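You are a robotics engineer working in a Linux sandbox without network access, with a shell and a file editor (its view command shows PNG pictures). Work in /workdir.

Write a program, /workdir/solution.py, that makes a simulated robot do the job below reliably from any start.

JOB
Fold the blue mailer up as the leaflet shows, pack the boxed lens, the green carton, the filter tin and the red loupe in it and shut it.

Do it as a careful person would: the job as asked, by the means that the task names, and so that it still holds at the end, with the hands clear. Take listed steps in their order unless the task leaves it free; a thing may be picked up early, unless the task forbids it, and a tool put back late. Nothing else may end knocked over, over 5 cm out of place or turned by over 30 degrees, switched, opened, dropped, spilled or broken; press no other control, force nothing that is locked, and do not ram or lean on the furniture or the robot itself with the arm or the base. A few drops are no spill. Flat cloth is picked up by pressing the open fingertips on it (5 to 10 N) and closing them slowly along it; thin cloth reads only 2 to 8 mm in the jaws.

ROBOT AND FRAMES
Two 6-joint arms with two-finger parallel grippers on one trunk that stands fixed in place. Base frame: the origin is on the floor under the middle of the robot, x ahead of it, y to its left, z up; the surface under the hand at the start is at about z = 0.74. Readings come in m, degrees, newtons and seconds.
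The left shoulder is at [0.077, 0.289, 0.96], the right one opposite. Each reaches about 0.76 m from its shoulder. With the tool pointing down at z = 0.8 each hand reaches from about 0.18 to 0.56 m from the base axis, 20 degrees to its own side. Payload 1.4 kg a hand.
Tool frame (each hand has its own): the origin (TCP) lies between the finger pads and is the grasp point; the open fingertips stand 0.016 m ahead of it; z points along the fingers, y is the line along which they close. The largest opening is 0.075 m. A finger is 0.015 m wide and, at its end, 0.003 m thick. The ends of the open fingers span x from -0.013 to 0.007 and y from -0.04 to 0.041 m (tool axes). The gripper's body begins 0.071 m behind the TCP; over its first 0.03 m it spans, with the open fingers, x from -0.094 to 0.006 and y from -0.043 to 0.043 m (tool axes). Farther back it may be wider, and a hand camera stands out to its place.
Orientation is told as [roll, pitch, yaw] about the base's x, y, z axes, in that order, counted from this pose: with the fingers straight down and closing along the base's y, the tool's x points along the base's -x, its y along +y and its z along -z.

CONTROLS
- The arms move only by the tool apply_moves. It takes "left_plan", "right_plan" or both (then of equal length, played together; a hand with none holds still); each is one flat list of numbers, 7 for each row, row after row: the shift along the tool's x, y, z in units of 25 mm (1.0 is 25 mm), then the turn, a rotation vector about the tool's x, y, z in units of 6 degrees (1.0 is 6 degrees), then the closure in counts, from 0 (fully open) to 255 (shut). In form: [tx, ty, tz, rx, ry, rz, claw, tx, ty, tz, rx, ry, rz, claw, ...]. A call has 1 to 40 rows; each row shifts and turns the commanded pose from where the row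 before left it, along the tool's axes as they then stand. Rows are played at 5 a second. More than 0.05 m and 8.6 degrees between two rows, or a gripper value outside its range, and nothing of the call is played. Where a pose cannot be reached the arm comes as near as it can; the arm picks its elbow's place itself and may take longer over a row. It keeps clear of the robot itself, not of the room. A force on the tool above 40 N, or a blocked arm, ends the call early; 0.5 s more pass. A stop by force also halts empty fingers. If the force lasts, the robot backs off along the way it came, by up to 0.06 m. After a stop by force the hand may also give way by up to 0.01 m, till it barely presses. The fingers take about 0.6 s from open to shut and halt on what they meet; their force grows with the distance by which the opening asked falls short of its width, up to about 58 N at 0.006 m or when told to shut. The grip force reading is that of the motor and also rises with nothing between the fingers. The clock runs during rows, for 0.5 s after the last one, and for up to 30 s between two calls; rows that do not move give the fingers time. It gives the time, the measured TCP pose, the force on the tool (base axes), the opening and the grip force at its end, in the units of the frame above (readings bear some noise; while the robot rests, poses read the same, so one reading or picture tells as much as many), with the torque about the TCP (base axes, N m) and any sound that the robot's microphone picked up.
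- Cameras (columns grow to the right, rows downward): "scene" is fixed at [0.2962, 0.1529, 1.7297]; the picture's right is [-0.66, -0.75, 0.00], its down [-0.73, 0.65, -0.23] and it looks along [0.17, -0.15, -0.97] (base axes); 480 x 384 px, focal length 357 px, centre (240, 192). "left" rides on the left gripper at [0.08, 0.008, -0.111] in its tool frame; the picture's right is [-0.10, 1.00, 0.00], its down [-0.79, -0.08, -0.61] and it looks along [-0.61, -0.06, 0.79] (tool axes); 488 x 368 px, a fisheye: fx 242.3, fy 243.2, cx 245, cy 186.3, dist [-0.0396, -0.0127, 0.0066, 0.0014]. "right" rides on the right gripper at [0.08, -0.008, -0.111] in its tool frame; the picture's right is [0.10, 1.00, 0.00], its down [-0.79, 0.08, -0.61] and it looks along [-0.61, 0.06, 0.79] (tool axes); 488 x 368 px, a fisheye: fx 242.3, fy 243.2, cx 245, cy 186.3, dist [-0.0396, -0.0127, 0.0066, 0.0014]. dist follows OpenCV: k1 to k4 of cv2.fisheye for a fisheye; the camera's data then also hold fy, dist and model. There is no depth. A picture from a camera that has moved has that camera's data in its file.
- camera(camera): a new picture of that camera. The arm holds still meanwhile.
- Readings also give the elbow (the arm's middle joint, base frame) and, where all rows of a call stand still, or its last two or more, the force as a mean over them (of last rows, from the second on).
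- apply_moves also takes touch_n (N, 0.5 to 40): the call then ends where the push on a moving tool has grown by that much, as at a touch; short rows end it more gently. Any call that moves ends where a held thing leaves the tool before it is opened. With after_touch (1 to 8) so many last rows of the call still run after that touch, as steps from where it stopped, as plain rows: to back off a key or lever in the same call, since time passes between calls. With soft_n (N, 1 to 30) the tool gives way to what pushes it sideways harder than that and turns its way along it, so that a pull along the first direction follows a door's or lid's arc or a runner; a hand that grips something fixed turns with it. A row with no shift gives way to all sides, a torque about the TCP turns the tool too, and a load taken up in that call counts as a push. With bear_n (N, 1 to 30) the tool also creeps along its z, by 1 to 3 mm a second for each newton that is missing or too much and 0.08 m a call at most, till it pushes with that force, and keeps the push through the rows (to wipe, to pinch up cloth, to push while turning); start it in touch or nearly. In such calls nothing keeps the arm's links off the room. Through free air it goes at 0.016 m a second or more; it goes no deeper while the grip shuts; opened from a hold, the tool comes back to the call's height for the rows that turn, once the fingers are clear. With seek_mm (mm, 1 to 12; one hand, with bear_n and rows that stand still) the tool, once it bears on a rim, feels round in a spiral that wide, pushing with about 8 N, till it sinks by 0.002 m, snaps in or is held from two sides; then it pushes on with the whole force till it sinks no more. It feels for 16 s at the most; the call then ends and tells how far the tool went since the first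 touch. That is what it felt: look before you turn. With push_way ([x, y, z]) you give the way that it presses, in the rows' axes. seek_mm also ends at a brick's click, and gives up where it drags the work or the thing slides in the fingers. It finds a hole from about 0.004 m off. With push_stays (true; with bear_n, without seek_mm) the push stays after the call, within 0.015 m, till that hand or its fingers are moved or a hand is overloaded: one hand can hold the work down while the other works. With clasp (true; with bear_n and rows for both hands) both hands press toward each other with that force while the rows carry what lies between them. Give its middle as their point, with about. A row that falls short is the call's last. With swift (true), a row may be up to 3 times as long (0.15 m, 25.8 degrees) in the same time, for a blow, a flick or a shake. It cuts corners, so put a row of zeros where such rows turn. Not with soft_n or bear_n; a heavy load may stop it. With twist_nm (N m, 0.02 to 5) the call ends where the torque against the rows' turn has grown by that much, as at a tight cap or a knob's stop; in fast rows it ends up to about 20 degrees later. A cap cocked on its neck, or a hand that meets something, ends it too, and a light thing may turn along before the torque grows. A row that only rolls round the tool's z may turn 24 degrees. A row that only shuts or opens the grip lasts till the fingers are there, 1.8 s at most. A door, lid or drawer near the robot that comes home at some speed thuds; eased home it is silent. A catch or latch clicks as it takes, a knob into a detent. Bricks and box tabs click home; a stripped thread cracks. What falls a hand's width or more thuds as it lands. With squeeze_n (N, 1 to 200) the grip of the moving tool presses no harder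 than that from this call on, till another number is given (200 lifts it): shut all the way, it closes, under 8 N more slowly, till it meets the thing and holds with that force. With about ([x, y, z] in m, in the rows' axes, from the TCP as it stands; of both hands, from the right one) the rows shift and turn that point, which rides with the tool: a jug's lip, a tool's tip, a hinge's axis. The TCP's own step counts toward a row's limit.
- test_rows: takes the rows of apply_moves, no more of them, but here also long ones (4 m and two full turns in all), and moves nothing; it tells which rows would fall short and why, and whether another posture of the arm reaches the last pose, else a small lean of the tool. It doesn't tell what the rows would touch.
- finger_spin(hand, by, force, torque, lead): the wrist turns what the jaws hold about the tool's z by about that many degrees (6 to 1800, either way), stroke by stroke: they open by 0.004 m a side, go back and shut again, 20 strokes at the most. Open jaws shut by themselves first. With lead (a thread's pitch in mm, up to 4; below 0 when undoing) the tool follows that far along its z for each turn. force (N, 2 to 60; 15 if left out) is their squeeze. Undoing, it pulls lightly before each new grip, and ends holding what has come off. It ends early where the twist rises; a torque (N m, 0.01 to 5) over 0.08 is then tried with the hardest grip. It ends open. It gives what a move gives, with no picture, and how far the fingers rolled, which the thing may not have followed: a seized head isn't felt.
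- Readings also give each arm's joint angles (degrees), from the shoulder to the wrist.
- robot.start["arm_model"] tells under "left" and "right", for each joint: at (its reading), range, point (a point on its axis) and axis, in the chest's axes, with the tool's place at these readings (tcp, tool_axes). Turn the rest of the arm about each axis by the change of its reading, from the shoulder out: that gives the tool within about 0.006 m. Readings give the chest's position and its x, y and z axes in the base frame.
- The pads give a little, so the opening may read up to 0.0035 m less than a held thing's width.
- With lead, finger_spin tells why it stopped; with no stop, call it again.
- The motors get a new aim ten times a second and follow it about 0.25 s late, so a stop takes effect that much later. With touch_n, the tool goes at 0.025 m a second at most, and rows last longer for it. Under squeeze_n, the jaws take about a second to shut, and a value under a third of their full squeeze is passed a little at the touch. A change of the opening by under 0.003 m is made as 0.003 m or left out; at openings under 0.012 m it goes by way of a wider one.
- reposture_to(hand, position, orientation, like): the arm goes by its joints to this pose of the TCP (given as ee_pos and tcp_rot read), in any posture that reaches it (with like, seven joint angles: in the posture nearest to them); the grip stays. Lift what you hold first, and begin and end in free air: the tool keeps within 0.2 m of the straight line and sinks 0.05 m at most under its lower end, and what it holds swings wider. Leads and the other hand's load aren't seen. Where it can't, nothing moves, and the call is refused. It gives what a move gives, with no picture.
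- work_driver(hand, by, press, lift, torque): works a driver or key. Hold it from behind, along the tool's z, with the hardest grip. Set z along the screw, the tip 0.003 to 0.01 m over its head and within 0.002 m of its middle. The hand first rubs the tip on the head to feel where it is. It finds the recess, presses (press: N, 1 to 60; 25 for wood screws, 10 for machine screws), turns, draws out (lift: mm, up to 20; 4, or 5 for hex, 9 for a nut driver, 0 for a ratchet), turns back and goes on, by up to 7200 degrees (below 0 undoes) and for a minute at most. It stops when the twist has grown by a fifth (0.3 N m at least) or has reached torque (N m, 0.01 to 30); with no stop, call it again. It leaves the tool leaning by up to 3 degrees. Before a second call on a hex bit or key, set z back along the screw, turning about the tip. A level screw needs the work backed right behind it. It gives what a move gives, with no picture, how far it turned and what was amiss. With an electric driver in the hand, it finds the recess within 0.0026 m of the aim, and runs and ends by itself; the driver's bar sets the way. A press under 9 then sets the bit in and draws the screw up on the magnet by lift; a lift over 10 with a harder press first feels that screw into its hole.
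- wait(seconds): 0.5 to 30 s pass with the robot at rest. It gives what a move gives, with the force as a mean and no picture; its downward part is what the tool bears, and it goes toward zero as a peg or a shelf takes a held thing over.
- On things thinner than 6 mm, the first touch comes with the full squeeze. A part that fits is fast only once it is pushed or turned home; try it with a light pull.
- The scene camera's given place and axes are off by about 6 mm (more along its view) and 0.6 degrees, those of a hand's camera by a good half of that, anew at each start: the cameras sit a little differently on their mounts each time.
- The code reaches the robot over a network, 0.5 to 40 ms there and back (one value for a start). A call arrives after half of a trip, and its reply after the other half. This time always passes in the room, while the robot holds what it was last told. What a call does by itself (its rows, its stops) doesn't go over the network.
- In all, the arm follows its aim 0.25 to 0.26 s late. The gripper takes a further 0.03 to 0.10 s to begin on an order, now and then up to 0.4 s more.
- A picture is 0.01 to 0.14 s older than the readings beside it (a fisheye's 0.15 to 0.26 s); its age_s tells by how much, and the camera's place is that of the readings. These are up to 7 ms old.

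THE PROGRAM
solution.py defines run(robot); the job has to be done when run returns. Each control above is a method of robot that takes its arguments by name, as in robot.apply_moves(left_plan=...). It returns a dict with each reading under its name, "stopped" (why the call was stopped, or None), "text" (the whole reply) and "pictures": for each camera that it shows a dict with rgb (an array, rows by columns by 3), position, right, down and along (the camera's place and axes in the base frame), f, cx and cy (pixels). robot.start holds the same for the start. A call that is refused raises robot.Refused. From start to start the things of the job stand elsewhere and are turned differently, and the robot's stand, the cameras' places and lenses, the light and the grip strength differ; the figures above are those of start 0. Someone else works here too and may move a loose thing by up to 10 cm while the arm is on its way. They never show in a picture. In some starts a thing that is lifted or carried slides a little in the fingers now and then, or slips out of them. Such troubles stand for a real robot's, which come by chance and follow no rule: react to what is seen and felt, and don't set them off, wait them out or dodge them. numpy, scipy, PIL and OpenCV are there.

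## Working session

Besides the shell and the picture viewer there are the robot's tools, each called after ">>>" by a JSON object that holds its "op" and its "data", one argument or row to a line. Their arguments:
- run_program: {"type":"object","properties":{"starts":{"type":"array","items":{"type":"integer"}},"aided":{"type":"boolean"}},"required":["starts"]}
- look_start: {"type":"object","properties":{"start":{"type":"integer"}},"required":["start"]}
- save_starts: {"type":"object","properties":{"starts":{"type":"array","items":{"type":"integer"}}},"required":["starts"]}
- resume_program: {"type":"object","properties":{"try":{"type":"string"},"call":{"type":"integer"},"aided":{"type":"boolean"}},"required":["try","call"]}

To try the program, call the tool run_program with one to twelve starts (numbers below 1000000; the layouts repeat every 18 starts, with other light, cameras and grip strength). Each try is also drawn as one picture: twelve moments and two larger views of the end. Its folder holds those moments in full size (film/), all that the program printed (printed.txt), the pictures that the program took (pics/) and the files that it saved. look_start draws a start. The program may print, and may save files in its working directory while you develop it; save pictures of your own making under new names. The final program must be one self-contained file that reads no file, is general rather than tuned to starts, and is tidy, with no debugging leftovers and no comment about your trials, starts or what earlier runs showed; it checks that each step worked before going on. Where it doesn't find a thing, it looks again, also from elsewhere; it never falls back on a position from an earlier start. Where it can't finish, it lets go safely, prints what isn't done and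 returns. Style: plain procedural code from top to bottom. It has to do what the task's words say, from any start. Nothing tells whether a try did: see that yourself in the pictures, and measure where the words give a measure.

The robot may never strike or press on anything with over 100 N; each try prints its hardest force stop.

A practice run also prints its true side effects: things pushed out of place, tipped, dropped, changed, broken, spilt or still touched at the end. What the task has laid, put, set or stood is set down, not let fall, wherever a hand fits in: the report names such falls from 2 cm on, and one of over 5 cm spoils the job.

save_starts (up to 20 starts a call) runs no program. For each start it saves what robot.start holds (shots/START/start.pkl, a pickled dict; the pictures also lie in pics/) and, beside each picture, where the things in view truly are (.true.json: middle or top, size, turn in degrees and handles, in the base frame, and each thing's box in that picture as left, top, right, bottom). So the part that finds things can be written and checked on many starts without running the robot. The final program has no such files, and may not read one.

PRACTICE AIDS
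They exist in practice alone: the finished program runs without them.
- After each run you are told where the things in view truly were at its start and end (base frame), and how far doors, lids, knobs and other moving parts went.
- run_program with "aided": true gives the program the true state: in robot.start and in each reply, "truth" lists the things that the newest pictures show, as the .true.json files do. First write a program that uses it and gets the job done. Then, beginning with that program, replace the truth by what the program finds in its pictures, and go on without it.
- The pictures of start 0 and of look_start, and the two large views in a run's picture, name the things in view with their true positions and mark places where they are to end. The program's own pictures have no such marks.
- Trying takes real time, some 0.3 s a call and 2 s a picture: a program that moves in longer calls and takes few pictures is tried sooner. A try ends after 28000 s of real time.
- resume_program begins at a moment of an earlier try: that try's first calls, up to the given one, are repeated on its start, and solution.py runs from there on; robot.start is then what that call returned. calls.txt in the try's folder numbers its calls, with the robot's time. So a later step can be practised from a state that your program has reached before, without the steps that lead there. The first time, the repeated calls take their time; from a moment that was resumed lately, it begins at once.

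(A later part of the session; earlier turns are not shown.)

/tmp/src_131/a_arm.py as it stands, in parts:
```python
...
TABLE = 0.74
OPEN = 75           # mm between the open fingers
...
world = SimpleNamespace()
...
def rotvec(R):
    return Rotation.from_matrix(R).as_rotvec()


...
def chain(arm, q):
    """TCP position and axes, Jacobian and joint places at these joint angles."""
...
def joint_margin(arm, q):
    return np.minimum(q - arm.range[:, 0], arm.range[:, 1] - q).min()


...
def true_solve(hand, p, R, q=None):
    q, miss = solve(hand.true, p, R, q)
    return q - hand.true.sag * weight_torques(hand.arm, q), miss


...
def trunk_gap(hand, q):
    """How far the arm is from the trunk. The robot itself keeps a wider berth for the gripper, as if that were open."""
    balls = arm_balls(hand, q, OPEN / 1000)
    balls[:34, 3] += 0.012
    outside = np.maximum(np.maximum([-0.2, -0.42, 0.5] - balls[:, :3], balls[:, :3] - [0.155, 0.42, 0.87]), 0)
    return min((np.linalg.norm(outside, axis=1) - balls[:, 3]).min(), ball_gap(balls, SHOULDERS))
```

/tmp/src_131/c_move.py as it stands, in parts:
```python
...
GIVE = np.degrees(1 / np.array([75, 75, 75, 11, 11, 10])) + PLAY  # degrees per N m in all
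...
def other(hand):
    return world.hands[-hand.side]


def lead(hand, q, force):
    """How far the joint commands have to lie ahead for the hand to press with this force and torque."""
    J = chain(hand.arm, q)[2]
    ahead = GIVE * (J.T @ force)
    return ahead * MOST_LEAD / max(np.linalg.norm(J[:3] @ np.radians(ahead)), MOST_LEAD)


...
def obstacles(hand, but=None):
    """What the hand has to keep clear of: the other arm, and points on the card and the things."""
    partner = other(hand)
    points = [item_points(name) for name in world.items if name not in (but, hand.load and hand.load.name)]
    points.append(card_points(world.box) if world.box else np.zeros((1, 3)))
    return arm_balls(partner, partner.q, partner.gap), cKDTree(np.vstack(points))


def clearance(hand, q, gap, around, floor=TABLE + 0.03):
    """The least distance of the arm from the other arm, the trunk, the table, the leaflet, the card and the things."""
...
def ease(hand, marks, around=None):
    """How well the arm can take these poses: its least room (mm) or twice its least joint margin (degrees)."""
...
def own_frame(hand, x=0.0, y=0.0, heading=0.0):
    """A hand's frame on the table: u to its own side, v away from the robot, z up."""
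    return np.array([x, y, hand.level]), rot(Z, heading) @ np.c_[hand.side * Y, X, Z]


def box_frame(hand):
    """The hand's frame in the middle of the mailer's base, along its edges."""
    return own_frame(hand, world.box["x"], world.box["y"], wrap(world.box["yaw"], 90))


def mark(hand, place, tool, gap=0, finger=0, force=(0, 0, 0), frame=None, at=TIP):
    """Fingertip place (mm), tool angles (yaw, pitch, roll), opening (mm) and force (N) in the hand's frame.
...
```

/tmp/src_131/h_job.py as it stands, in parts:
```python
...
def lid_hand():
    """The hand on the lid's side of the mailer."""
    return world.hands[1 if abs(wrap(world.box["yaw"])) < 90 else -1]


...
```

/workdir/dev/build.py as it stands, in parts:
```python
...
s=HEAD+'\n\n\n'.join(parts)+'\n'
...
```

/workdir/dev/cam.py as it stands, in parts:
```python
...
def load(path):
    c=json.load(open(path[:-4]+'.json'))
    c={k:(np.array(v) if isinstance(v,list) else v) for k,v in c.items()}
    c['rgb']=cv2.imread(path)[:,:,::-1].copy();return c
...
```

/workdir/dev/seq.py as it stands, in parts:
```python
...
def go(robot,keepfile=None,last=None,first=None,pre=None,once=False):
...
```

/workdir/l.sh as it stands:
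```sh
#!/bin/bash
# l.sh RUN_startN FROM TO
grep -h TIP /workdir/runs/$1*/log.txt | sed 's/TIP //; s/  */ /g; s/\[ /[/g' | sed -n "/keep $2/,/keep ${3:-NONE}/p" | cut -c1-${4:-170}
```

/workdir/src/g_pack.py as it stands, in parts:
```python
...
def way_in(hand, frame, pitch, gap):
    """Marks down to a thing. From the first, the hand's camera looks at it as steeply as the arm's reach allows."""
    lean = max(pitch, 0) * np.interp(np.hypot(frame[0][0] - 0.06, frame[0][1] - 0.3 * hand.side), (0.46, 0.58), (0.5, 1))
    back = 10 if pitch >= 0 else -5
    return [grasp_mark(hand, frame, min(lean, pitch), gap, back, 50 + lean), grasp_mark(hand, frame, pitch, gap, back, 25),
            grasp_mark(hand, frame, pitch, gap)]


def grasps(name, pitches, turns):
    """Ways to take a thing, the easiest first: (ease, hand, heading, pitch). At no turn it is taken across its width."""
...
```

```bash
cd /workdir
tail -16 runs/131_start107/calls.txt | tr '\n' ';'; ls runs/131_start107/pics | grep png | sort -n | tail -4; ls runs/131_start107/film | tail -3; python3 - <<'E'
import cv2,glob,numpy as np
f=sorted(glob.glob('/workdir/runs/131_start107/pics/*_right.png'),key=lambda p:int(p.split('/')[-1].split('_')[0]))[-1]
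g=sorted(glob.glob('/workdir/runs/131_start105/pics/*_right.png'),key=lambda p:int(p.split('/')[-1].split('_')[0]))[-1]
cv2.imwrite('/tmp/a.png',np.hstack([cv2.imread(f),cv2.imread(g)]));print(f,g)
E
```

```text
760 1609.3 s apply_moves;761 1610.7 s apply_moves;762 1641.2 s wait;763 1671.7 s wait;764 1702.2 s wait;765 1732.7 s wait;766 1763.2 s wait;767 1764.1 s apply_moves;768 1765.0 s apply_moves;769 1765.7 s apply_moves;770 1766.4 s apply_moves;771 1768.6 s apply_moves;772 1789.1 s wait;773 1791.0 s apply_moves;774 1791.0 s camera;775 1797.0 s apply_moves;786_right.png
795_right.png
806_left.png
836_right.png
09_1398s.png
10_1556s.png
11_1797s.png
/workdir/runs/131_start107/pics/836_right.png /workdir/runs/131_start105/pics/930_right.png
```

View /tmp/a.png

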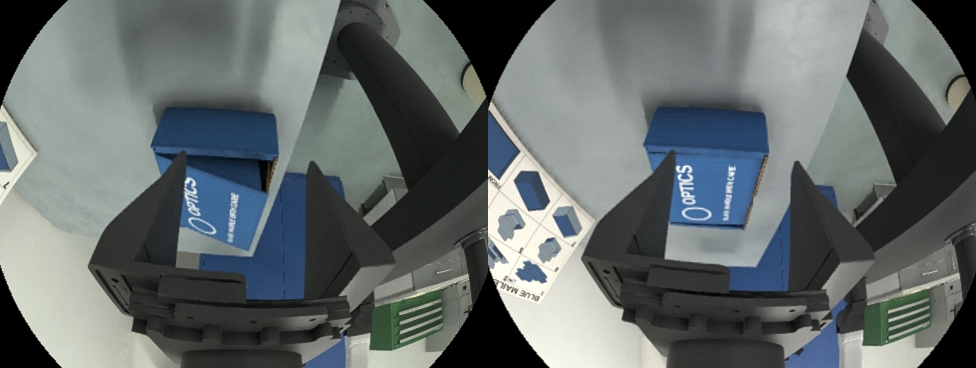

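```bash
cd /workdir && cat > solution.py <<'E'
exec(open('/workdir/dev/seq.py').read())
def run(robot):
    x,y=robot.start['truth'][0]['centre'][:2] if 0 else [t for t in robot.start['truth'] if t['name']=='blue mailer'][0]['centre'][:2]
    go(robot,last=None if x>0.5 else 'FoldTuckFlap')
E
grep -n "def cover" -A8 src/d_see.py | cut -d- -f2-; grep -n "def blue_votes" -A16 src/d_see.py | cut -d- -f2-
```

```text
184:def cover(view, box, worth=1):
    """How many blue pixels this mailer covers, each of that worth, less the others that it covers."""
    return (paint(view.votes.shape, card_loops(view, box)) * np.minimum(view.votes, worth)).sum()


def scan_mailer(view, box, spreads):
    """Try the unknowns one by one for the values at which the mailer best covers the blue."""
    box, first = dict(box), box

164:def blue_votes(view):
    """For each pixel 1 if it is as blue as the card, -1 if it is not, and 0 if it is hidden."""
    return np.clip((view.blue - blueness(table_colour(view))) / 0.08 - 1, -1, 1) * view.free


def search_mailer(view, box, reach=1.0, turn=180):
    """The place and turn, this near to its own, at which a mailer that is folded like this one best covers the blue."""
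    pitch, half = 0.005, 64
    grid = table_grid(pitch)
    votes, best = np.pad(sample(view.votes, project(view, grid), 0), half), (-np.inf,)
    near = np.hypot(grid[..., 0] - box["x"], grid[..., 1] - box["y"]) < reach
    for yaw in wrap(box["yaw"] + np.arange(-turn, turn, 4)):
        rims = card_rims(dict(box, x=0.4, y=0, yaw=yaw), view.t)
        shadows = [view.t + (rim - view.t) * (view.t[2] - TABLE) / (view.t[2] - rim[:, 2:]) for rim in rims]
        shape = paint((2 * half + 1,) * 2, [(shadow[:, 1::-1] - [0, 0.4]) / pitch + half for shadow in shadows])
        scores = np.where(near, cv2.matchTemplate(np.float32(votes), shape, cv2.TM_CCORR), -np.inf)
        best = max(best, (scores.max(), *grid.reshape(-1, 3)[scores.argmax(), :2], yaw))
```

>>> {"op": "run_program", "data": {
  "starts": [104,106,110,107],
  "aided": true
}}

```text
start 104: the program ran to its end; ended at 688 s after 318 calls; force stops 0; side effects: none; picture: runs/132_start104/film.png
truly, at the start (base frame, m): blue mailer middle [0.432, -0.122, 0.741], turned 0.0 degrees; boxed lens middle [0.39, 0.236, 0.753], turned -85.0 degrees; blue mailer inside top [0.432, -0.118, 0.743], turned 0.0 degrees; green carton middle [0.289, 0.302, 0.751], turned -104.0 degrees; filter tin middle [0.349, -0.301, 0.75], turned 94.0 degrees; red loupe middle [0.322, -0.437, 0.754], turned 65.0 degrees; blue mailer left lid wing middle [0.328, 0.054, 0.741], turned to 0.0 degrees (shut 90.0, open 0.0); blue mailer left back ear middle [0.316, -0.035, 0.741], turned to 0.0 degrees (shut 90.0, open 0.0); blue mailer lid middle [0.432, 0.053, 0.741], turned to -0.0 degrees (shut 90.0, open 0.0); blue mailer left wall top middle [0.277, -0.122, 0.741], turned to -0.0 degrees (shut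 90.0, open 0.0); blue mailer left inner wall middle [0.245, -0.122, 0.741], turned to -0.0 degrees (shut 90.0, open 0.0); blue mailer left outer wall middle [0.309, -0.122, 0.741], turned to -0.0 degrees (shut 90.0, open 0.0); blue mailer tuck flap middle [0.431, 0.135, 0.741], turned to -0.0 degrees (shut 90.0, open 0.0); blue mailer back wall middle [0.432, -0.034, 0.741], turned to -0.0 degrees (shut 90.0, open 0.0); blue mailer left front ear middle [0.316, -0.209, 0.741], turned to -0.0 degrees (shut 90.0, open 0.0); blue mailer front wall middle [0.432, -0.21, 0.741], turned to 0.0 degrees (shut 90.0, open 0.0)
truly, at the end (base frame, m): blue mailer middle [0.381, -0.041, 0.742], turned -15.0 degrees; boxed lens middle [0.459, 0.394, 0.753], turned -30.0 degrees; blue mailer inside top [0.382, -0.037, 0.743], turned -15.0 degrees; green carton middle [0.582, 0.388, 0.751], turned 29.0 degrees; filter tin middle [0.444, -0.408, 0.75], turned -108.0 degrees; red loupe middle [0.322, -0.437, 0.754], turned 65.0 degrees; blue mailer tuck flap middle [0.439, 0.184, 0.767], turned to 88.3 degrees (shut 90.0, open 0.0); blue mailer left lid wing middle [0.325, 0.155, 0.742], turned to 0.1 degrees (shut 90.0, open 0.0); blue mailer front wall middle [0.359, -0.124, 0.751], turned to 19.0 degrees (shut 90.0, open 0.0); blue mailer lid middle [0.425, 0.128, 0.741], turned to 0.0 degrees (shut 90.0, open 0.0); blue mailer right front ear middle [0.472, -0.153, 0.751], turned to 0.9 degrees (shut 90.0, open 0.0); blue mailer left front ear middle [0.247, -0.094, 0.751], turned to -0.0 degrees (shut 90.0, open 0.0); blue mailer left back ear middle [0.29, 0.072, 0.742], turned to 0.1 degrees (shut 90.0, open 0.0); blue mailer back wall middle [0.403, 0.044, 0.742], turned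 to -0.0 degrees (shut 90.0, open 0.0); blue mailer right lid wing middle [0.525, 0.103, 0.742], turned to 1.3 degrees (shut 90.0, open 0.0); blue mailer right outer wall middle [0.499, -0.072, 0.742], turned to 0.0 degrees (shut 90.0, open 0.0)
truly, parts that move: blue mailer left lid wing turns from 90 (shut) to 0 (open) degrees: 0 at the start, 0 to 0.1 on the way, 0.1 at the end; blue mailer left back ear turns from 90 (shut) to 0 (open) degrees: 0 at the start, -0.1 to 0.1 on the way, 0.1 at the end; blue mailer lid turns from 90 (shut) to 0 (open) degrees: -0 at the start, -0 to 0.1 on the way, 0 at the end; blue mailer left wall top turns from 90 (shut) to 0 (open) degrees: -0 at the start, -0.3 to -0 on the way, -0.3 at the end; blue mailer left inner wall turns from 90 (shut) to 0 (open) degrees: -0 at the start, -0.2 to -0 on the way, -0.2 at the end; blue mailer left outer wall turns from 90 (shut) to 0 (open) degrees: -0 at the start, -0 to 0.8 on the way, 0.1 at the end; blue mailer tuck flap turns from 90 (shut) to 0 (open) degrees: -0 at the start, -0 to 164.1 on the way, 88.3 at the end; blue mailer back wall turns from 90 (shut) to 0 (open) degrees: -0 at the start, -0.2 to -0 on the way, -0 at the end
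Trying to clear the boxed lens away: the boxed lens is no longer where it was.
Trying to fold the tuck flap: a crease does not give way.
Trying to fold the tuck flap: the right arm was stopped: stopped in row 13 (right hand): the arm was blocked (hand on something outside); the commanded pose is now the measured one.

start 106: the program ran to its end; ended at 732 s after 332 calls; force stops 0; side effects: none; picture: runs/132_start106/film.png
truly, at the start (base frame, m): blue mailer middle [0.458, -0.103, 0.741], turned -117.0 degrees; boxed lens middle [0.385, 0.156, 0.753], turned -27.0 degrees; blue mailer inside top [0.462, -0.105, 0.743], turned -117.0 degrees; green carton middle [0.488, 0.23, 0.751], turned -111.0 degrees; filter tin middle [0.571, -0.542, 0.75], turned -114.0 degrees; red loupe middle [0.411, -0.41, 0.754], turned 66.0 degrees; blue mailer right inner wall middle [0.373, -0.269, 0.741], turned to 0.0 degrees (shut 90.0, open 0.0); blue mailer right wall top middle [0.387, -0.241, 0.741], turned to 0.0 degrees (shut 90.0, open 0.0); blue mailer right outer wall middle [0.402, -0.212, 0.741], turned to -0.0 degrees (shut 90.0, open 0.0); blue mailer right back ear middle [0.482, -0.246, 0.741], turned to 0.0 degrees (shut 90.0, open 0.0); blue mailer right front ear middle [0.328, -0.166, 0.741], turned to -0.0 degrees (shut 90.0, open 0.0); blue mailer front wall middle [0.38, -0.063, 0.741], turned to 0.0 degrees (shut 90.0, open 0.0); blue mailer left front ear middle [0.434, 0.04, 0.741], turned to -0.0 degrees (shut 90.0, open 0.0); blue mailer right lid wing middle [0.567, -0.275, 0.741], turned to 0.0 degrees (shut 90.0, open 0.0); blue mailer back wall middle [0.537, -0.143, 0.741], turned to -0.0 degrees (shut 90.0,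 open 0.0); blue mailer left outer wall middle [0.514, 0.006, 0.741], turned to -0.0 degrees (shut 90.0, open 0.0)
truly, at the end (base frame, m): blue mailer middle [0.382, 0.048, 0.742], turned -169.0 degrees; boxed lens middle [0.387, 0.399, 0.753], turned 150.0 degrees; blue mailer inside top [0.383, 0.044, 0.743], turned -169.0 degrees; green carton middle [0.511, 0.407, 0.751], turned -149.0 degrees; filter tin middle [0.571, -0.542, 0.75], turned -114.0 degrees; red loupe middle [0.411, -0.41, 0.754], turned 66.0 degrees; blue mailer tuck flap middle [0.425, -0.18, 0.767], turned to 88.6 degrees (shut 90.0, open 0.0); blue mailer right lid wing middle [0.313, -0.144, 0.742], turned to 0.3 degrees (shut 90.0, open 0.0); blue mailer front wall middle [0.366, 0.132, 0.752], turned to 21.9 degrees (shut 90.0, open 0.0); blue mailer right front ear middle [0.252, 0.11, 0.752], turned to -0.1 degrees (shut 90.0, open 0.0); blue mailer lid middle [0.414, -0.124, 0.741], turned to 0.0 degrees (shut 90.0, open 0.0); blue mailer left front ear middle [0.48, 0.152, 0.752], turned to 0.0 degrees (shut 90.0, open 0.0); blue mailer right back ear middle [0.284, -0.059, 0.742], turned to 0.0 degrees (shut 90.0, open 0.0); blue mailer left lid wing middle [0.516, -0.106, 0.742], turned to 0.1 degrees (shut 90.0, open 0.0); blue mailer back wall middle [0.398, -0.039, 0.742], turned to -0.0 degrees (shut 90.0, open 0.0); blue mailer right outer wall middle [0.262, 0.025, 0.741], turned to -0.0 degrees (shut 90.0, open 0.0)
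truly, parts that move: blue mailer right inner wall turns from 90 (shut) to 0 (open) degrees: 0 at the start, -0.1 to 0 on the way, -0.1 at the end; blue mailer right wall top turns from 90 (shut) to 0 (open) degrees: 0 at the start, -0.2 to 0 on the way, -0.2 at the end; blue mailer right outer wall turns from 90 (shut) to 0 (open) degrees: -0 at the start, -1.1 to 0.1 on the way, -0 at the end; blue mailer right back ear turns from 90 (shut) to 0 (open) degrees: 0 at the start, -0.1 to 0 on the way, 0 at the end; blue mailer right front ear turns from 90 (shut) to 0 (open) degrees: -0 at the start, -0.1 to -0 on the way, -0.1 at the end; blue mailer front wall turns from 90 (shut) to 0 (open) degrees: 0 at the start, 0 to 50.2 on the way, 21.9 at the end; blue mailer left front ear turns from 90 (shut) to 0 (open) degrees: -0 at the start, -0 to -0 on the way, 0 at the end; blue mailer right lid wing turns from 90 (shut) to 0 (open) degrees: 0 at the start, 0 to 0.3 on the way, 0.3 at the end
Trying to fold the tuck flap: a crease does not give way.

start 110: the program ran to its end; ended at 436 s after 225 calls; force stops 0; side effects: none; picture: runs/132_start110/film.png
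truly, at the start (base frame, m): blue mailer middle [0.338, -0.044, 0.741], turned -125.0 degrees; boxed lens middle [0.407, 0.303, 0.753], turned 112.0 degrees; blue mailer inside top [0.341, -0.046, 0.743], turned -125.0 degrees; green carton middle [0.207, 0.219, 0.751], turned -23.0 degrees; filter tin middle [0.294, -0.278, 0.75], turned -35.0 degrees; red loupe middle [0.27, -0.458, 0.754], turned -85.0 degrees; blue mailer right back ear middle [0.341, -0.189, 0.741], turned to 0.0 degrees (shut 90.0, open 0.0); blue mailer front wall middle [0.266, 0.007, 0.741], turned to 0.0 degrees (shut 90.0, open 0.0); blue mailer right wall top middle [0.248, -0.17, 0.741], turned to 0.0 degrees (shut 90.0, open 0.0); blue mailer right inner wall middle [0.23, -0.196, 0.741], turned to 0.0 degrees (shut 90.0, open 0.0); blue mailer right outer wall middle [0.267, -0.144, 0.741], turned to -0.0 degrees (shut 90.0, open 0.0); blue mailer right lid wing middle [0.421, -0.23, 0.741], turned to 0.0 degrees (shut 90.0, open 0.0); blue mailer left front ear middle [0.335, 0.101, 0.741], turned to -0.0 degrees (shut 90.0, open 0.0); blue mailer left outer wall middle [0.409, 0.056, 0.741], turned to -0.0 degrees (shut 90.0, open 0.0); blue mailer back wall middle [0.41, -0.095, 0.741], turned to -0.0 degrees (shut 90.0, open 0.0); blue mailer right front ear middle [0.2, -0.088, 0.741], turned to -0.0 degrees (shut 90.0, open 0.0)
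truly, at the end (base frame, m): blue mailer middle [0.338, -0.044, 0.742], turned -125.0 degrees; boxed lens middle [0.386, 0.401, 0.753], turned 149.0 degrees; blue mailer inside top [0.341, -0.046, 0.743], turned -125.0 degrees; green carton middle [0.207, 0.219, 0.751], turned -23.0 degrees; filter tin middle [0.294, -0.278, 0.75], turned -35.0 degrees; red loupe middle [0.27, -0.458, 0.754], turned -85.0 degrees; blue mailer right inner wall middle [0.23, -0.196, 0.742], turned to 0.0 degrees (shut 90.0, open 0.0); blue mailer right back ear middle [0.341, -0.189, 0.742], turned to 0.0 degrees (shut 90.0, open 0.0); blue mailer right lid wing middle [0.421, -0.23, 0.742], turned to 0.0 degrees (shut 90.0, open 0.0); blue mailer right wall top middle [0.248, -0.17, 0.742], turned to -0.0 degrees (shut 90.0, open 0.0); blue mailer right outer wall middle [0.267, -0.144, 0.742], turned to -0.0 degrees (shut 90.0, open 0.0); blue mailer left front ear middle [0.335, 0.101, 0.742], turned to 0.0 degrees (shut 90.0, open 0.0); blue mailer lid middle [0.48, -0.145, 0.742], turned to 0.0 degrees (shut 90.0, open 0.0); blue mailer left inner wall middle [0.446, 0.108, 0.742], turned to 0.0 degrees (shut 90.0, open 0.0); blue mailer right front ear middle [0.2, -0.088, 0.742], turned to 0.0 degrees (shut 90.0, open 0.0); blue mailer back wall middle [0.41, -0.095, 0.742], turned to -0.0 degrees (shut 90.0, open 0.0)
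truly, parts that move: blue mailer right back ear turns from 90 (shut) to 0 (open) degrees: 0 at the start, 0 to 0 on the way, 0 at the end; blue mailer front wall turns from 90 (shut) to 0 (open) degrees: 0 at the start, 0 to 0 on the way, 0 at the end; blue mailer right wall top turns from 90 (shut) to 0 (open) degrees: 0 at the start, 0 to 0 on the way, -0 at the end; blue mailer right inner wall turns from 90 (shut) to 0 (open) degrees: 0 at the start, 0 to 0 on the way, 0 at the end; blue mailer right outer wall turns from 90 (shut) to 0 (open) degrees: -0 at the start, -0 to -0 on the way, -0 at the end; blue mailer right lid wing turns from 90 (shut) to 0 (open) degrees: 0 at the start, 0 to 0 on the way, 0 at the end; blue mailer left front ear turns from 90 (shut) to 0 (open) degrees: -0 at the start, -0 to -0 on the way, 0 at the end; blue mailer left outer wall turns from 90 (shut) to 0 (open) degrees: -0 at the start, -0 to -0 on the way, 0 at the end
Trying to clear the green carton away: the left arm fell short of a pose.
Trying to clear the green carton away: the left arm fell short of a pose.
Trying to clear the green carton away: the left arm fell short of a pose.
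Trying to clear the green carton away: the left arm fell short of a pose.
Trying to clear the green carton away: the left arm fell short of a pose.
Trying to clear the green carton away: the left arm fell short of a pose.

start 107: the program ran to its end; ended at 1883 s after 796 calls; force stops 0; side effects: none; picture: runs/132_start107/film.png
truly, at the start (base frame, m): blue mailer middle [0.51, -0.112, 0.741], turned 158.0 degrees; boxed lens middle [0.552, 0.288, 0.753], turned -171.0 degrees; blue mailer inside top [0.509, -0.116, 0.743], turned 158.0 degrees; green carton middle [0.597, 0.107, 0.751], turned -99.0 degrees; filter tin middle [0.416, -0.485, 0.75], turned -173.0 degrees; red loupe middle [0.64, -0.488, 0.754], turned -113.0 degrees; blue mailer right lid wing middle [0.348, -0.235, 0.741], turned to 0.0 degrees (shut 90.0, open 0.0); blue mailer right back ear middle [0.37, -0.148, 0.741], turned to 0.0 degrees (shut 90.0, open 0.0); blue mailer right inner wall middle [0.338, -0.041, 0.741], turned to -0.0 degrees (shut 90.0, open 0.0); blue mailer right wall top middle [0.367, -0.053, 0.741], turned to -0.0 degrees (shut 90.0, open 0.0); blue mailer right outer wall middle [0.397, -0.065, 0.741], turned to -0.0 degrees (shut 90.0, open 0.0); blue mailer lid middle [0.444, -0.273, 0.741], turned to -0.0 degrees (shut 90.0, open 0.0); blue mailer back wall middle [0.477, -0.194, 0.741], turned to -0.0 degrees (shut 90.0, open 0.0); blue mailer tuck flap middle [0.412, -0.35, 0.741], turned to -0.0 degrees (shut 90.0, open 0.0); blue mailer right front ear middle [0.436, 0.012, 0.741], turned to -0.0 degrees (shut 90.0, open 0.0); blue mailer left lid wing middle [0.539, -0.314, 0.741], turned to 0.0 degrees (shut 90.0, open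 0.0)
truly, at the end (base frame, m): blue mailer middle [0.426, 0.0, 0.741], turned -92.0 degrees; boxed lens middle [0.456, 0.027, 0.756], turned 174.0 degrees; blue mailer inside top [0.43, 0.0, 0.743], turned -92.0 degrees; green carton middle [0.453, -0.025, 0.754], turned -6.0 degrees; filter tin middle [0.407, 0.029, 0.753], turned -62.0 degrees; red loupe middle [0.401, -0.029, 0.757], turned -33.0 degrees; blue mailer right wall top middle [0.423, -0.09, 0.8], turned to 90.1 degrees (shut 90.0, open 0.0); blue mailer left wall top middle [0.429, 0.09, 0.799], turned to 90.7 degrees (shut 90.0, open 0.0); blue mailer right outer wall middle [0.423, -0.094, 0.771], turned to 89.5 degrees (shut 90.0, open 0.0); blue mailer left outer wall middle [0.429, 0.093, 0.771], turned to 89.5 degrees (shut 90.0, open 0.0); blue mailer right inner wall middle [0.423, -0.086, 0.771], turned to 89.2 degrees (shut 90.0, open 0.0); blue mailer left inner wall middle [0.429, 0.086, 0.771], turned to 88.6 degrees (shut 90.0, open 0.0); blue mailer right lid wing middle [0.423, -0.077, 0.776], turned to 103.1 degrees (shut 90.0, open 0.0); blue mailer left lid wing middle [0.429, 0.078, 0.776], turned to 101.3 degrees (shut 90.0, open 0.0); blue mailer front wall middle [0.367, 0.002, 0.77], turned to 89.5 degrees (shut 90.0, open 0.0); blue mailer tuck flap middle [0.373, 0.002, 0.769], turned to 96.5 degrees (shut 90.0, open 0.0)
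truly, parts that move: blue mailer right lid wing turns from 90 (shut) to 0 (open) degrees: 0 at the start, -0.9 to 172 on the way, 103.1 at the end; blue mailer right back ear turns from 90 (shut) to 0 (open) degrees: 0 at the start, 0 to 172 on the way, 89.5 at the end; blue mailer right inner wall turns from 90 (shut) to 0 (open) degrees: -0 at the start, -0.2 to 99 on the way, 89.2 at the end; blue mailer right wall top turns from 90 (shut) to 0 (open) degrees: -0 at the start, -0.2 to 98.3 on the way, 90.1 at the end; blue mailer right outer wall turns from 90 (shut) to 0 (open) degrees: -0 at the start, -0 to 91.3 on the way, 89.5 at the end; blue mailer lid turns from 90 (shut) to 0 (open) degrees: -0 at the start, -0 to 91.5 on the way, 91.3 at the end; blue mailer back wall turns from 90 (shut) to 0 (open) degrees: -0 at the start, -0.1 to 132.4 on the way, 91.2 at the end; blue mailer tuck flap turns from 90 (shut) to 0 (open) degrees: -0 at the start, -0 to 172 on the way, 96.5 at the end
Trying to clear the boxed lens away: the boxed lens is no longer where it was.
Trying to pack the filter tin: the right arm was stopped: stopped in row 20 (right hand): the held thing left the tool; the commanded pose is now the measured one.
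Trying to pack the filter tin: the right arm was stopped: stopped in row 6 (right hand): the held thing left the tool; the commanded pose is now the measured one.
```

```bash
cd /workdir; ./l.sh 132_start104 SlideMailePlace | sed -E 's/ +/ /g' | cut -c1-150 | head -64
```

```text
== keep SlideMailePlace call 228 
233 r top 17 lift 3 angle 20 True [114 26 20] F [11 0 -2] g58 o21 front=17
236 r top 34 lift 3 angle 22 True [112 27 22] F [10 1 -2] g58 o21 front=21
237 r top 34 lift 4 angle 46 True [99 26 41] F [7 0 1] g58 o22 front=45
seen 0.98 n0 x-1.0 y-1.0 yaw-0.1
== keep CreasFrontWall call 246 front=19
251 l top 17 lift 3 angle 19 True [281 3 16] F [11 0 -2] g57 o24 tuck=15
254 l top 34 lift 3 angle 85 False [234 3 22] F [4 3 -3] g56 o17 tuck=0 X=385 Y=-29
257 l top 34 lift 3 angle 91 False [232 -3 21] F [0 -1 -1] g56 o12 
260 l top 34 lift 3 angle 87 False [233 -2 21] F [1 2 -1] g56 o13 Y=-31
263 l top 34 lift 3 angle 88 False [233 3 21] F [5 3 -6] g56 o17 
retry FoldTuckFlap call 264: a crease does not give way | crack:53 < fold_tuck:119 < <lambda>:52 l:[275. -3. 29.] g56 r:[-168. -9. 2.] g0 
seen 0.98 n0 x-1.5 y-1.2 yaw-0.3
resync right 5
ODD 276 stopped in row 13 (right hand): the arm was blocked (hand on something outside); the commanded pose is now the measured one
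retry FoldTuckFlap call 276: the right arm was stopped: stopped in row 13 (right hand): the arm was blocked (hand on something outside); the commanded
resync right 5
seen 0.98 n0 x-0.8 y-1.0 yaw-0.3
290 l top 17 lift 3 angle 23 True [280 1 20] F [12 0 -1] g57 o24 tuck=19
293 l top 34 lift 3 angle 27 True [269 1 18] F [8 1 -3] g57 o14 X=381 Y=-41
294 l top 34 lift 4 angle 48 True [262 1 33] F [6 1 -3] g57 o14 tuck=39
308 l pressed [192 -3 10] F [4 1 20] g0 o15 tuck=164
309 l left [260 -2 36] F [-2 -1 0] g0 o14 tuck=88
seen 0.80 n0 x-1.4 y-3.7 yaw-0.1
confirm tuck -1336 1349
== keep FoldTuckFlap call 318 
```

```bash
cd /workdir && sed -n 1,150p src/f_fold.py
```

```text
# ---------------------------------------------------------------- folding

def hold(hand, u, v, tool, push=0, load=20, z=1, aside=0):
    """Press the card down with the shut fingertips."""
    travel(hand, mark(hand, (u - aside, v, z + 30), tool))
    glide(hand, mark(hand, (u, v, z), tool), mark(hand, (u, v, z), tool, force=(-push, 0, -load)))


def let_go(hand, shift=(0, 0, 90)):
    glide(hand, shifted(hand, (0, 0, 3)))
    glide(hand, shifted(hand, shift), step=20)
    rest(hand)


def pinch(hand, pose):
    """Shut the fingers on the card."""
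    glide(hand, *[pose] * 5)
    if read_gap(hand) > 8:
        glide(hand, *[pose] * 3)
    log('TIP pinch', round(read_gap(hand), 1))
    demand(0.6 < read_gap(hand) < 8, "the fingers have not caught the card")


def crack(hand, hinge, length, v=0):
    """Break the crease of a flap that lies flat: push on its edge with a pad and lift it by friction.

    The first lift is short. After it the edge stands higher on the pad, which gives the next one a better hold.
    """
    def pad(r, z, push=0, lift=0):
        return mark(hand, (hinge + r, v, z), (0, 0, 12), 57, 1, (-push, 0, lift))

    def raised(angle, push, lift):
        return pad(*polar(length - 2, angle), push, lift)

    travel(hand, pad(length + 9, 90))
    for top in (17, 34, 34, 34, 34):
        glide(hand, pad(length + 9, 15), step=20)
        glide(hand, pad(length + 9, 0), pad(length + 5, 0, 0, -4), *(pad(length - 2, 0, push, -4) for push in (3, 5, 8, 12)),
              raised(7, 12, 0), raised(13, 12, 2), raised(21, 11, 3), step=4)
        lift = 3
        for _ in range(6):
            r, _, z = fingertip(hand, 1) - [hinge, 0, 0]
            angle, held = np.degrees(np.arctan2(z, r)), length - 14 < np.hypot(r, z) < length + 8 and r > 0.4 * length
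            note(hand, f'top {top} lift {lift} angle {angle:.0f} {held}', 1)
            if angle > top or not held:
                break
            lift += 1
            glide(hand, raised(angle + 10, np.interp(angle, (18, 34), (11, 5)), lift * np.interp(angle, (18, 34), (1, 0.5))), step=4)
        glide(hand, pad(r + 3, z, 2), pad(length + 20, z + 5), step=8)
        if held and angle > 30:
            glide(hand, pad(length + 25, 80), step=20)
            return
    raise Trouble("a crease does not give way")


def on_arc(hand, hinge, v, stations):
    """Marks for shut fingertips that push a flap round. A station: radius, angle, the hand's roll, force."""
    marks = []
    for radius, angle, roll, force in stations:
        cos, sin = polar(1, angle)
        marks.append(mark(hand, (hinge + radius * cos, v, radius * sin + 1.5), (0, 15, roll), force=(-force * sin, 0, force * cos)))
    return marks


def raise_flap(hand, hinge, length, v):
    """Get under a cracked flap and push it past the upright."""
    r = length - 12
    glide(hand, mark(hand, (hinge + length + 14, v, 30), (0, 15, 40)), step=20)
    glide(hand, *on_arc(hand, hinge, v, [(length + 14, 2, 40, 0)]))
    follow(hand, *on_arc(hand, hinge, v, [(length + 10, 2, 40, 0), (r + 3, 4, 40, 1), (r + 2, 20, 40, 3), (r, 45, 40, 4), (r, 68, 40, 5),
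                                          (r, 88, 40, 5), (r, 106, 40, 5), (r, 122, 40, 6), (r, 138, 40, 6)]))


def leave_flap(hand, hinge, v, radius):
    """Let a flap that is pressed over come back slowly."""
    glide(hand, *on_arc(hand, hinge, v, [(radius, 130, 40, 3), (radius - 2, 110, 40, 0), (radius, 85, 40, 0), (radius + 10, 50, 40, 0)]))
    note(hand, 'left')


def press_wall(hand, v, *stations):
    """Press down on a wall that leans in. The force is so steep that it also keeps the mailer from sliding."""
    marks = []
    for angle, load in stations:
        u, z = polar(46, angle)
        marks.append(mark(hand, (59 + u, v, z + 1.5), (0, 5, 38), force=(-0.25 * load, 0, -load)))
    glide(hand, *marks)
    note(hand, stations[-1])


def lift_by_flap(hand, hinge, length, angle):
    """Break the crease of a flat panel: take the flap that stands at its end and lift it."""
    def grip(z, gap, turn=0):
        r, z = rot(Z, turn)[:2, :2] @ [length - 4, z]
        return mark(hand, (hinge + r, 0, z), (0, 10, -0.7 * turn), gap)

    travel(hand, grip(100, 45))
    glide(hand, grip(24, 45), step=12)
    pinch(hand, grip(24, 0))
    glide(hand, *(grip(24, 0, turn) for turn in np.linspace(5, angle, 5)))
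    note(hand, 'lifted')
    glide(hand, grip(24, 0, angle / 2.5), step=10)
    glide(hand, *[grip(24, 45, angle / 2.5)] * 3, grip(90, 45, angle / 2.5), step=12)


def start_front_wall(hand):
    """Break the front wall's crease while the mailer still lies flat and firm."""
    hold(other(hand), 0, 20, (0, 10, 45), push=4)
    crack(hand, 59, 58, 28)
    world.box["front"] = 18
    rest(hand)
    let_go(other(hand), (0, 0, 40))
    observe()


def fold_tuck(hand):
    """Fold the tuck flap right over onto the lid, so that it then stays a little past the upright."""
    hold(other(hand), -150, 0, (90, 45, 0), push=6)
    if world.box["tuck"] < 10:
        crack(hand, 232, 51)
        world.box["tuck"] = 18
    else:
        travel(hand, mark(hand, (308, 0, 80), (0, 15, 40)))
    raise_flap(hand, 232, 51, 0)
    world.box["tuck"] = 92
    glide(hand, *on_arc(hand, 232, 0, [(35, 160, 35, 8), (35, 178, 32, 9), (35, 178, 32, 14)]))
    note(hand, 'pressed')
    leave_flap(hand, 232, 0, 35)
    let_go(hand)
    let_go(other(hand), (0, 0, 40))
    confirm("tuck", 0)


def fold_back_wall(hand):
    """Fold the back wall well over. It springs back till the lid leans out of the way."""
    hold(other(hand), 28, 0, (0, 2, 52), load=18, push=2)
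    if world.box["back"] < 10:
        lift_by_flap(hand, 59, 173, 42)
        world.box["back"] = 15
        glide(hand, mark(hand, (262, 0, 110), (0, 15, 45)), step=20)
    else:
        travel(hand, mark(hand, (262, 0, 45), (0, 15, 45)))
    glide(hand, mark(hand, (262, 0, 20), (0, 15, 45)), step=20)
    glide(hand, *on_arc(hand, 59, 0, [(200, 4, 45, 0), (160, 7, 48, 0), (155, 25, 50, 1), (140, 42, 50, 1), (95, 55, 50, 2)]))
    follow(hand, *on_arc(hand, 59, 0, [(52, 70, 45, 4), (48, 90, 40, 5), (48, 106, 40, 5), (48, 120, 40, 6), (47, 132, 40, 6)]))
    leave_flap(hand, 59, 0, 46)
    world.box.update(back=71, tuck=85)
    let_go(hand, (150, 0, 0))
    let_go(other(hand), (60, 0, 60))
    confirm("back", 0, back=8)
    demand(world.box["back"] > 57, "the back wall leans too far out")
```

```bash
cd /workdir && ./l.sh 132_start106 SlideMailePlace | sed -E 's/ +/ /g' | cut -c1-130 | head -30; echo; echo "all tuck cracks:"; for d in runs/12[69]_start* runs/127_start* runs/132_start107; do echo -n "$(basename $d|sed s/_start/./) "; awk '/keep CreasFrontWall/{f=1;next} /keep FoldTuckFlap/{f=0} f&&/ top [0-9]+ lift/{gsub(/\[ */,"[");printf "%s%s%s ", (n++?"":$3" "), $9, substr($10,1,1)} f&&/retry/{printf "RETRY "} END{print ""}' $d/log.txt; done | paste - - | column -t -s$'\t' | cut -c1-170
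```

```text
== keep SlideMailePlace call 243 
resync right 3
249 l top 17 lift 3 angle 19 True [115 27 20] F [11 0 -2] g58 o23 front=15
252 l top 34 lift 3 angle 20 True [116 25 21] F [12 -1 -2] g58 o22 
253 l top 34 lift 4 angle 33 True [110 25 34] F [10 0 1] g58 o22 front=30
254 l top 34 lift 5 angle 86 False [62 36 52] F [-1 0 0] g57 o22 front=9
257 l top 34 lift 3 angle 28 True [108 27 26] F [10 -1 0] g58 o22 front=32
258 l top 34 lift 4 angle 47 True [96 27 40] F [6 -1 0] g57 o22 front=50
seen 0.88 n0 x+0.1 y-2.5 yaw-0.2
== keep CreasFrontWall call 267 front=22
272 r top 17 lift 3 angle 20 True [278 2 16] F [9 0 -4] g58 o24 tuck=15
275 r top 34 lift 3 angle 91 False [232 -1 24] F [3 1 -2] g56 o17 tuck=1 X=384 Y=40
278 r top 34 lift 3 angle 25 True [268 2 17] F [8 1 -3] g58 o15 tuck=15
279 r top 34 lift 4 angle 83 False [236 -1 31] F [2 0 -4] g57 o15 tuck=1
282 r top 34 lift 3 angle 80 False [236 0 22] F [-1 2 -1] g57 o13 
285 r top 34 lift 3 angle 92 False [231 -3 24] F [3 0 -1] g56 o18 
retry FoldTuckFlap call 286: a crease does not give way | crack:53 < fold_tuck:119 < <lambda>:52 l:[-167. -6. 1.] g0 r:[276. -2. 3
seen 0.88 n0 x+1.2 y-2.5 yaw-0.5
300 r top 17 lift 3 angle 22 True [277 0 18] F [10 0 -2] g58 o22 tuck=18
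303 r top 34 lift 3 angle 28 True [268 2 19] F [9 0 -2] g58 o14 tuck=21 X=382 Y=48
304 r top 34 lift 4 angle 47 True [262 1 31] F [5 0 -2] g58 o14 tuck=37
322 r pressed [191 -7 11] F [5 -2 21] g0 o14 tuck=164
323 r left [261 -3 35] F [-1 0 1] g0 o15 tuck=89
seen 0.77 n0 x+0.6 y-2.9 yaw-0.4
confirm tuck -27 33
== keep FoldTuckFlap call 332 

all tuck cracks:bash: column: command not found
```

```bash
cd /workdir && cat > /tmp/ck.py <<'E'
import re,glob,sys
out=[]
for d in sorted(sum((glob.glob(f'/workdir/runs/{p}') for p in sys.argv[1:]),[])):
    t=open(d+'/log.txt').read()
    if 'keep CreasFrontWall' in t: t=t.split('keep CreasFrontWall')[1]
    t=t.split('keep FoldTuckFlap')[0];s=[];X=None
    for l in t.split('\n'):
        m=re.search(r' (\w) top \d+ lift (\d) angle (-?\d+) (\w)\w+ \[ *(-?\d+) +(-?\d+) +(-?\d+)',l)
        if m: s.append((m[1] if not s else '')+('' if m[2]!='3' else ' ')+f"{m[3]}{'' if m[4]=='T' else '!'}"+(f"@{m[5]}" if m[2]=='3' else '')+('*' if re.search(r' [XY]=',l) else '')+',')
        if 'retry' in l: s.append(' RETRY')
    out.append(d.split('/')[-1].replace('_start','.')+' '+''.join(s))
print('\n'.join(out))
E
python3 /tmp/ck.py '126_*' '129_*' '132_*'; grep -n "STATION\|def station_mailer" -A3 src/e_tpush.py | head -40 | cut -c1-170
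```

```text
126.1907 r 25@276, 24@275,48,
126.55 r 18@281, 25@279,41,
126.57 l 22@280, 23@278,44,
126.58 l 23@280, 25@277,44,
126.59 r 20@280, 23@278,43,
126.60 l 23@280, 24@279,43,
126.61 l 19@281, 19@280,40,
126.62  RETRY RETRY
126.63 l 19@280, 20@280,37,
126.64 r 21@280, 28@276,43,
126.66 l 21@279, 23@278,39,
126.68 l 21@279, 21@279,37,
129.57 l 22@280, 23@278,42,
129.58 l 21@282, 22@280,39, RETRY
129.62 l 20@282, 27@268*,45,
129.65 l 21@282, 26@279,47,
129.71 r 22@276, 22@276,43,
129.74 r 18@279, 23@277,42,
129.75 l 21@283, 22@281,45,
129.76 l 20@281, 23@278,43,
129.77 r 21@279, 26@276,44,
129.78 l 20@282, 20@281,37,
129.79 r 22@279, 24@276,41,
129.81 l 20@281, 24@278,42,
132.104 l 19@281, 85!@234*, 91!@232, 87!@233*, 88!@233, RETRY RETRY 23@280, 27@269*,48,
132.106 r 20@278, 91!@232*, 25@268,83!, 80!@236, 92!@231, RETRY 22@277, 28@268*,47,
132.107 r 22@278, 25@276,47,
132.110  RETRY RETRY RETRY RETRY RETRY RETRY
88:def station_mailer():
89-    """Push the flat mailer to where both arms can fold it. A push that did not help is not tried again."""
90-    tried, best = set(), np.inf
91-    for _ in range(20):
```

```bash
cd /workdir; grep "call 276" runs/132_start104/log.txt | cut -c150-520; cat > /tmp/q.py <<'E'
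exec(open('/workdir/dev/h.py').read())
for run in ('132_start104','132_start106','129_start62','129_start57','129_start71'):
    k=pickle.load(open(f'/workdir/runs/{run}/keep_CreasFrontWall.pkl','rb'));vars(world).update(k['w'])
    h=other(lid_hand());b=dict(world.box)
    for s in (0,12):
        sh=box_frame(h)[1][:,0]*s/1e3;world.box=dict(b,x=b['x']+sh[0],y=b['y']+sh[1])
        p,R,g,F=mark(h,(-150,0,1),(90,45,0),force=(-6,0,-20));q,_=true_solve(h,p,R);J=chain(h.arm,q)[2];a=GIVE*(J.T@F)
        c=chain(h.arm,q+lead(h,q,F));c0=chain(h.arm,q)
        print(run,h.name,np.round([b['x'],b['y'],b['yaw']],3),'lead',round(np.linalg.norm(J[:3]@np.radians(a)),3),'real',np.round(c[0]-c0[0],3),round(np.linalg.norm(c[0]-c0[0]),3),'turn',round(np.degrees(np.linalg.norm(rotvec(c0[1].T@c[1])))),np.round(a))
E
python3 /tmp/q.py
```

```text
anded pose is now the measured one | send:107 < send:85 < glide:128 < hold:6 < fold_tuck:117 < <lambda>:52 l:[ 362. -165.  170.] g74 r:[-169.   -2.    6.] g0 
132_start104 right [  0.388  -0.007 -12.256] lead 0.133 real [-0.053 -0.046 -0.079] 0.106 turn 15 [ 1.  8.  4.  8.  2. -0.]
132_start104 right [  0.388  -0.007 -12.256] lead 0.129 real [-0.054 -0.047 -0.078] 0.106 turn 16 [ 1.  7.  3.  8.  2. -0.]
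132_start106 left [   0.382    0.029 -169.913] lead 0.13 real [-0.053  0.048 -0.078] 0.106 turn 16 [ 1.  7.  3.  8.  3. -0.]
132_start106 left [   0.382    0.029 -169.913] lead 0.126 real [-0.054  0.048 -0.077] 0.106 turn 16 [ 1.  7.  3.  8.  3. -0.]
129_start62 right [ 0.374 -0.021 -9.018] lead 0.128 real [-0.051 -0.051 -0.077] 0.106 turn 16 [1. 7. 3. 8. 2. 0.]
129_start62 right [ 0.374 -0.021 -9.018] lead 0.124 real [-0.052 -0.052 -0.076] 0.106 turn 16 [1. 7. 3. 8. 2. 0.]
129_start57 right [  0.392  -0.028 -10.006] lead 0.131 real [-0.052 -0.048 -0.079] 0.106 turn 16 [ 1.  7.  4.  8.  3. -0.]
129_start57 right [  0.392  -0.028 -10.006] lead 0.127 real [-0.053 -0.048 -0.078] 0.106 turn 16 [ 1.  7.  3.  8.  3. -0.]
129_start71 left [   0.405    0.017 -171.405] lead 0.143 real [-0.051  0.046 -0.081] 0.106 turn 16 [ 1.  8.  4.  9.  3. -0.]
129_start71 left [   0.405    0.017 -171.405] lead 0.139 real [-0.052  0.046 -0.08 ] 0.106 turn 16 [ 1.  8.  4.  9.  3. -0.]
```

```bash
cd /workdir && ./l.sh 132_start110 ClearLens | sed -E 's/ +/ /g' | cut -c1-260 | head -8; grep -m2 -i "short by" runs/132_start110/log.txt | cut -c1-400; grep -n "def trunk_gap" -B16 -A10 src/a_arm.py | cut -d- -f2- | cut -c1-190; cat > /tmp/q.py <<'E'
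exec(open('/workdir/dev/h.py').read())
k=pickle.load(open(f'/workdir/runs/132_start110/keep_ClearLens.pkl','rb'));vars(world).update(k['w'])
print(world.items['green carton'])
for g in grasps('green carton',(0,15,30,45,55,-15,-30,-45),(0,90,180,270))[:8]:
    h=g[1];x,y,_=world.items['green carton'];ms=way_in(h,own_frame(h,x,y,g[2]),g[3],OPEN);o=[]
    for m in ms:
        q,_=true_solve(h,*m[:2]);o.append((round(2*joint_margin(h.arm,q)),round(1e3*trunk_gap(h,q)),round(1e3*clearance(h,q,m[2],obstacles(h,'green carton'),0))))
    print(round(g[0]),h.name,round(g[2]),g[3],o,np.round(q))
E
python3 /tmp/q.py
```

```text
== keep ClearLens call 166 
park green carton 3.042634960180669 left 429 -30 [0.57 0.4 0.742] 30
ODD 167 left hand out of reach, approached as far as the arm can: row 10 (row 10: the arm would meet the robot's body; short by 0.01 m and 4.0 degrees)
retry ClearCarto call 168: the left arm fell short of a pose | send:115 < send:85 < travel:222 < pick:104 < park:199 < clear_away:211 l:[147. -262. 56.] g75 r:[290. 153. 
seen 0.99 n0 x-2.4 y-1.6 yaw-0.1
found (56, 34, 22) green carton 0.84 [0.206 0.22 339. ] err -2 -1 1
park green carton 2.5397870739559636 left 429 -30 [0.57 0.4 0.742] 30
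ODD 177 left hand out of reach, approached as far as the arm can: row 10 (row 10: the arm would meet the robot's body; short by 0.009 m and 4.0 degrees)
TIP ODD 167 left hand out of reach, approached as far as the arm can: row 10 (row 10: the arm would meet the robot's body; short by 0.01 m and 4.0 degrees)
TIP ODD 177 left hand out of reach, approached as far as the arm can: row 10 (row 10: the arm would meet the robot's body; short by 0.009 m and 4.0 degrees)


def arm_balls(hand, q, gap):
    """Balls that cover gripper, wrist and forearm, in the base frame."""
    p, R, _, joints = chain(hand.true, q)
    balls = hand_balls(gap)
    wrist = p + R @ [-0.044, 0, -0.166]
    arm = beads(joints[2], joints[3], 0.042, 7) + beads(joints[3], wrist, 0.042, 3)
    arm += beads(joints[4], joints[4] + 0.9 * (joints[4] - wrist), 0.042, 2)
    return np.vstack([np.c_[balls[:, :3] @ R.T + p, balls[:, 3]], arm])


def ball_gap(a, b):
    return (cdist(a[:, :3], b[:, :3]) - a[:, None, 3] - b[None, :, 3]).min()


187:def trunk_gap(hand, q):
    """How far the arm is from the trunk. The robot itself keeps a wider berth for the gripper, as if that were open."""
    balls = arm_balls(hand, q, OPEN / 1000)
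    balls[:34, 3] += 0.012
    outside = np.maximum(np.maximum([-0.2, -0.42, 0.5] - balls[:, :3], balls[:, :3] - [0.155, 0.42, 0.87]), 0)
    return min((np.linalg.norm(outside, axis=1) - balls[:, 3]).min(), ball_gap(balls, SHOULDERS))
(np.float64(0.20699999999999977), np.float64(0.2205), 339)
20 left 339 -30 [(57, 28, 28), (66, 28, 28), (77, 23, 23)] [ 25.  42. 119.  50.  86.   4.]
5 left 339 -15 [(83, 12, 12), (86, 14, 14), (82, 6, 6)] [ 25.  28. 134.  34.  87.   5.]
1 left 339 -45 [(30, 28, 28), (38, 28, 28), (46, 24, 6)] [ 25.  57. 104.  65.  86.   3.]
-6 left 429 -45 [(74, 1, 1), (75, 1, 1), (75, -1, -1)] [-19.  45. 137.  32.  56.  41.]
-7 left 429 -30 [(58, -2, -2), (56, -2, -2), (55, -4, -4)] [-13.  30. 148.  22.  64.  53.]
-11 left 429 -15 [(47, -7, -7), (43, -7, -7), (39, -9, -9)] [ -3.  16. 155.  16.  75.  66.]
-18 left 429 0 [(40, -18, -18), (35, -18, -18), (32, -15, -15)] [ 12.   7. 159.  15.  88.  82.]
-26 left 429 15 [(43, -20, -20), (32, -25, -25), (33, -21, -21)] [ 28.   5. 158.  20. 103.  98.]
```

```bash
cd /workdir && cat > /tmp/q.py <<'E'
exec(open('/workdir/dev/h.py').read())
k=pickle.load(open(f'/workdir/runs/132_start110/keep_ClearLens.pkl','rb'));vars(world).update(k['w'])
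name='green carton';h=world.hands[1];around=obstacles(h,name);print(world.far,world.items['boxed lens'])
for y in (0.4,0.45,0.5):
  for x in (0.30,0.34,0.39,0.45,0.51):
    o=[]
    for pitch in (-30,-20,-15):
        r=[(round(min(ease(h,way_in(h,own_frame(h,x,y,f),pitch,OPEN),around),ease(h,way_in(h,own_frame(h,x,y,f),44,OPEN),around))),f) for f in range(-60,91,30)]
        o.append(max(r))
    o.append(max((round(ease(h,way_in(h,own_frame(h,x,y,f),-30,OPEN),around)),f) for f in range(-60,91,30)))
    print(x,y,round(4000*(around[1].query([x,y,TABLE+.01])[0]-.04)),o)
E
python3 /tmp/q.py
```

```text
0.5999999999999998 (np.float64(0.39), np.float64(0.4), -30)
0.3 0.4 74 [(10, 90), (10, 90), (10, 90), (14, 90)]
0.34 0.4 -85 [(0, 0), (0, 0), (0, 30), (5, 0)]
0.39 0.4 -86 [(15, -30), (15, -30), (15, -30), (15, -30)]
0.45 0.4 -46 [(-2, 90), (6, -30), (6, -30), (5, -60)]
0.51 0.4 194 [(-100, 90), (24, 90), (32, 90), (-100, 90)]
0.3 0.45 148 [(23, 60), (24, 60), (28, -30), (39, 90)]
0.34 0.45 9 [(5, 90), (8, -60), (13, -60), (20, 90)]
0.39 0.45 -59 [(20, 90), (20, 90), (20, 90), (30, 90)]
0.45 0.45 61 [(11, 90), (15, 90), (15, 90), (11, 90)]
0.51 0.45 242 [(-100, 90), (-12, -60), (8, 90), (-100, 90)]
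0.3 0.5 259 [(32, 90), (44, 90), (44, 90), (32, 90)]
0.34 0.5 161 [(24, 90), (34, 90), (34, 90), (24, 90)]
0.39 0.5 131 [(15, -30), (19, -30), (22, 60), (15, -30)]
0.45 0.5 234 [(20, -60), (26, -60), (28, -60), (20, -60)]
0.51 0.5 366 [(-100, 90), (12, -60), (21, -60), (-100, 90)]
```

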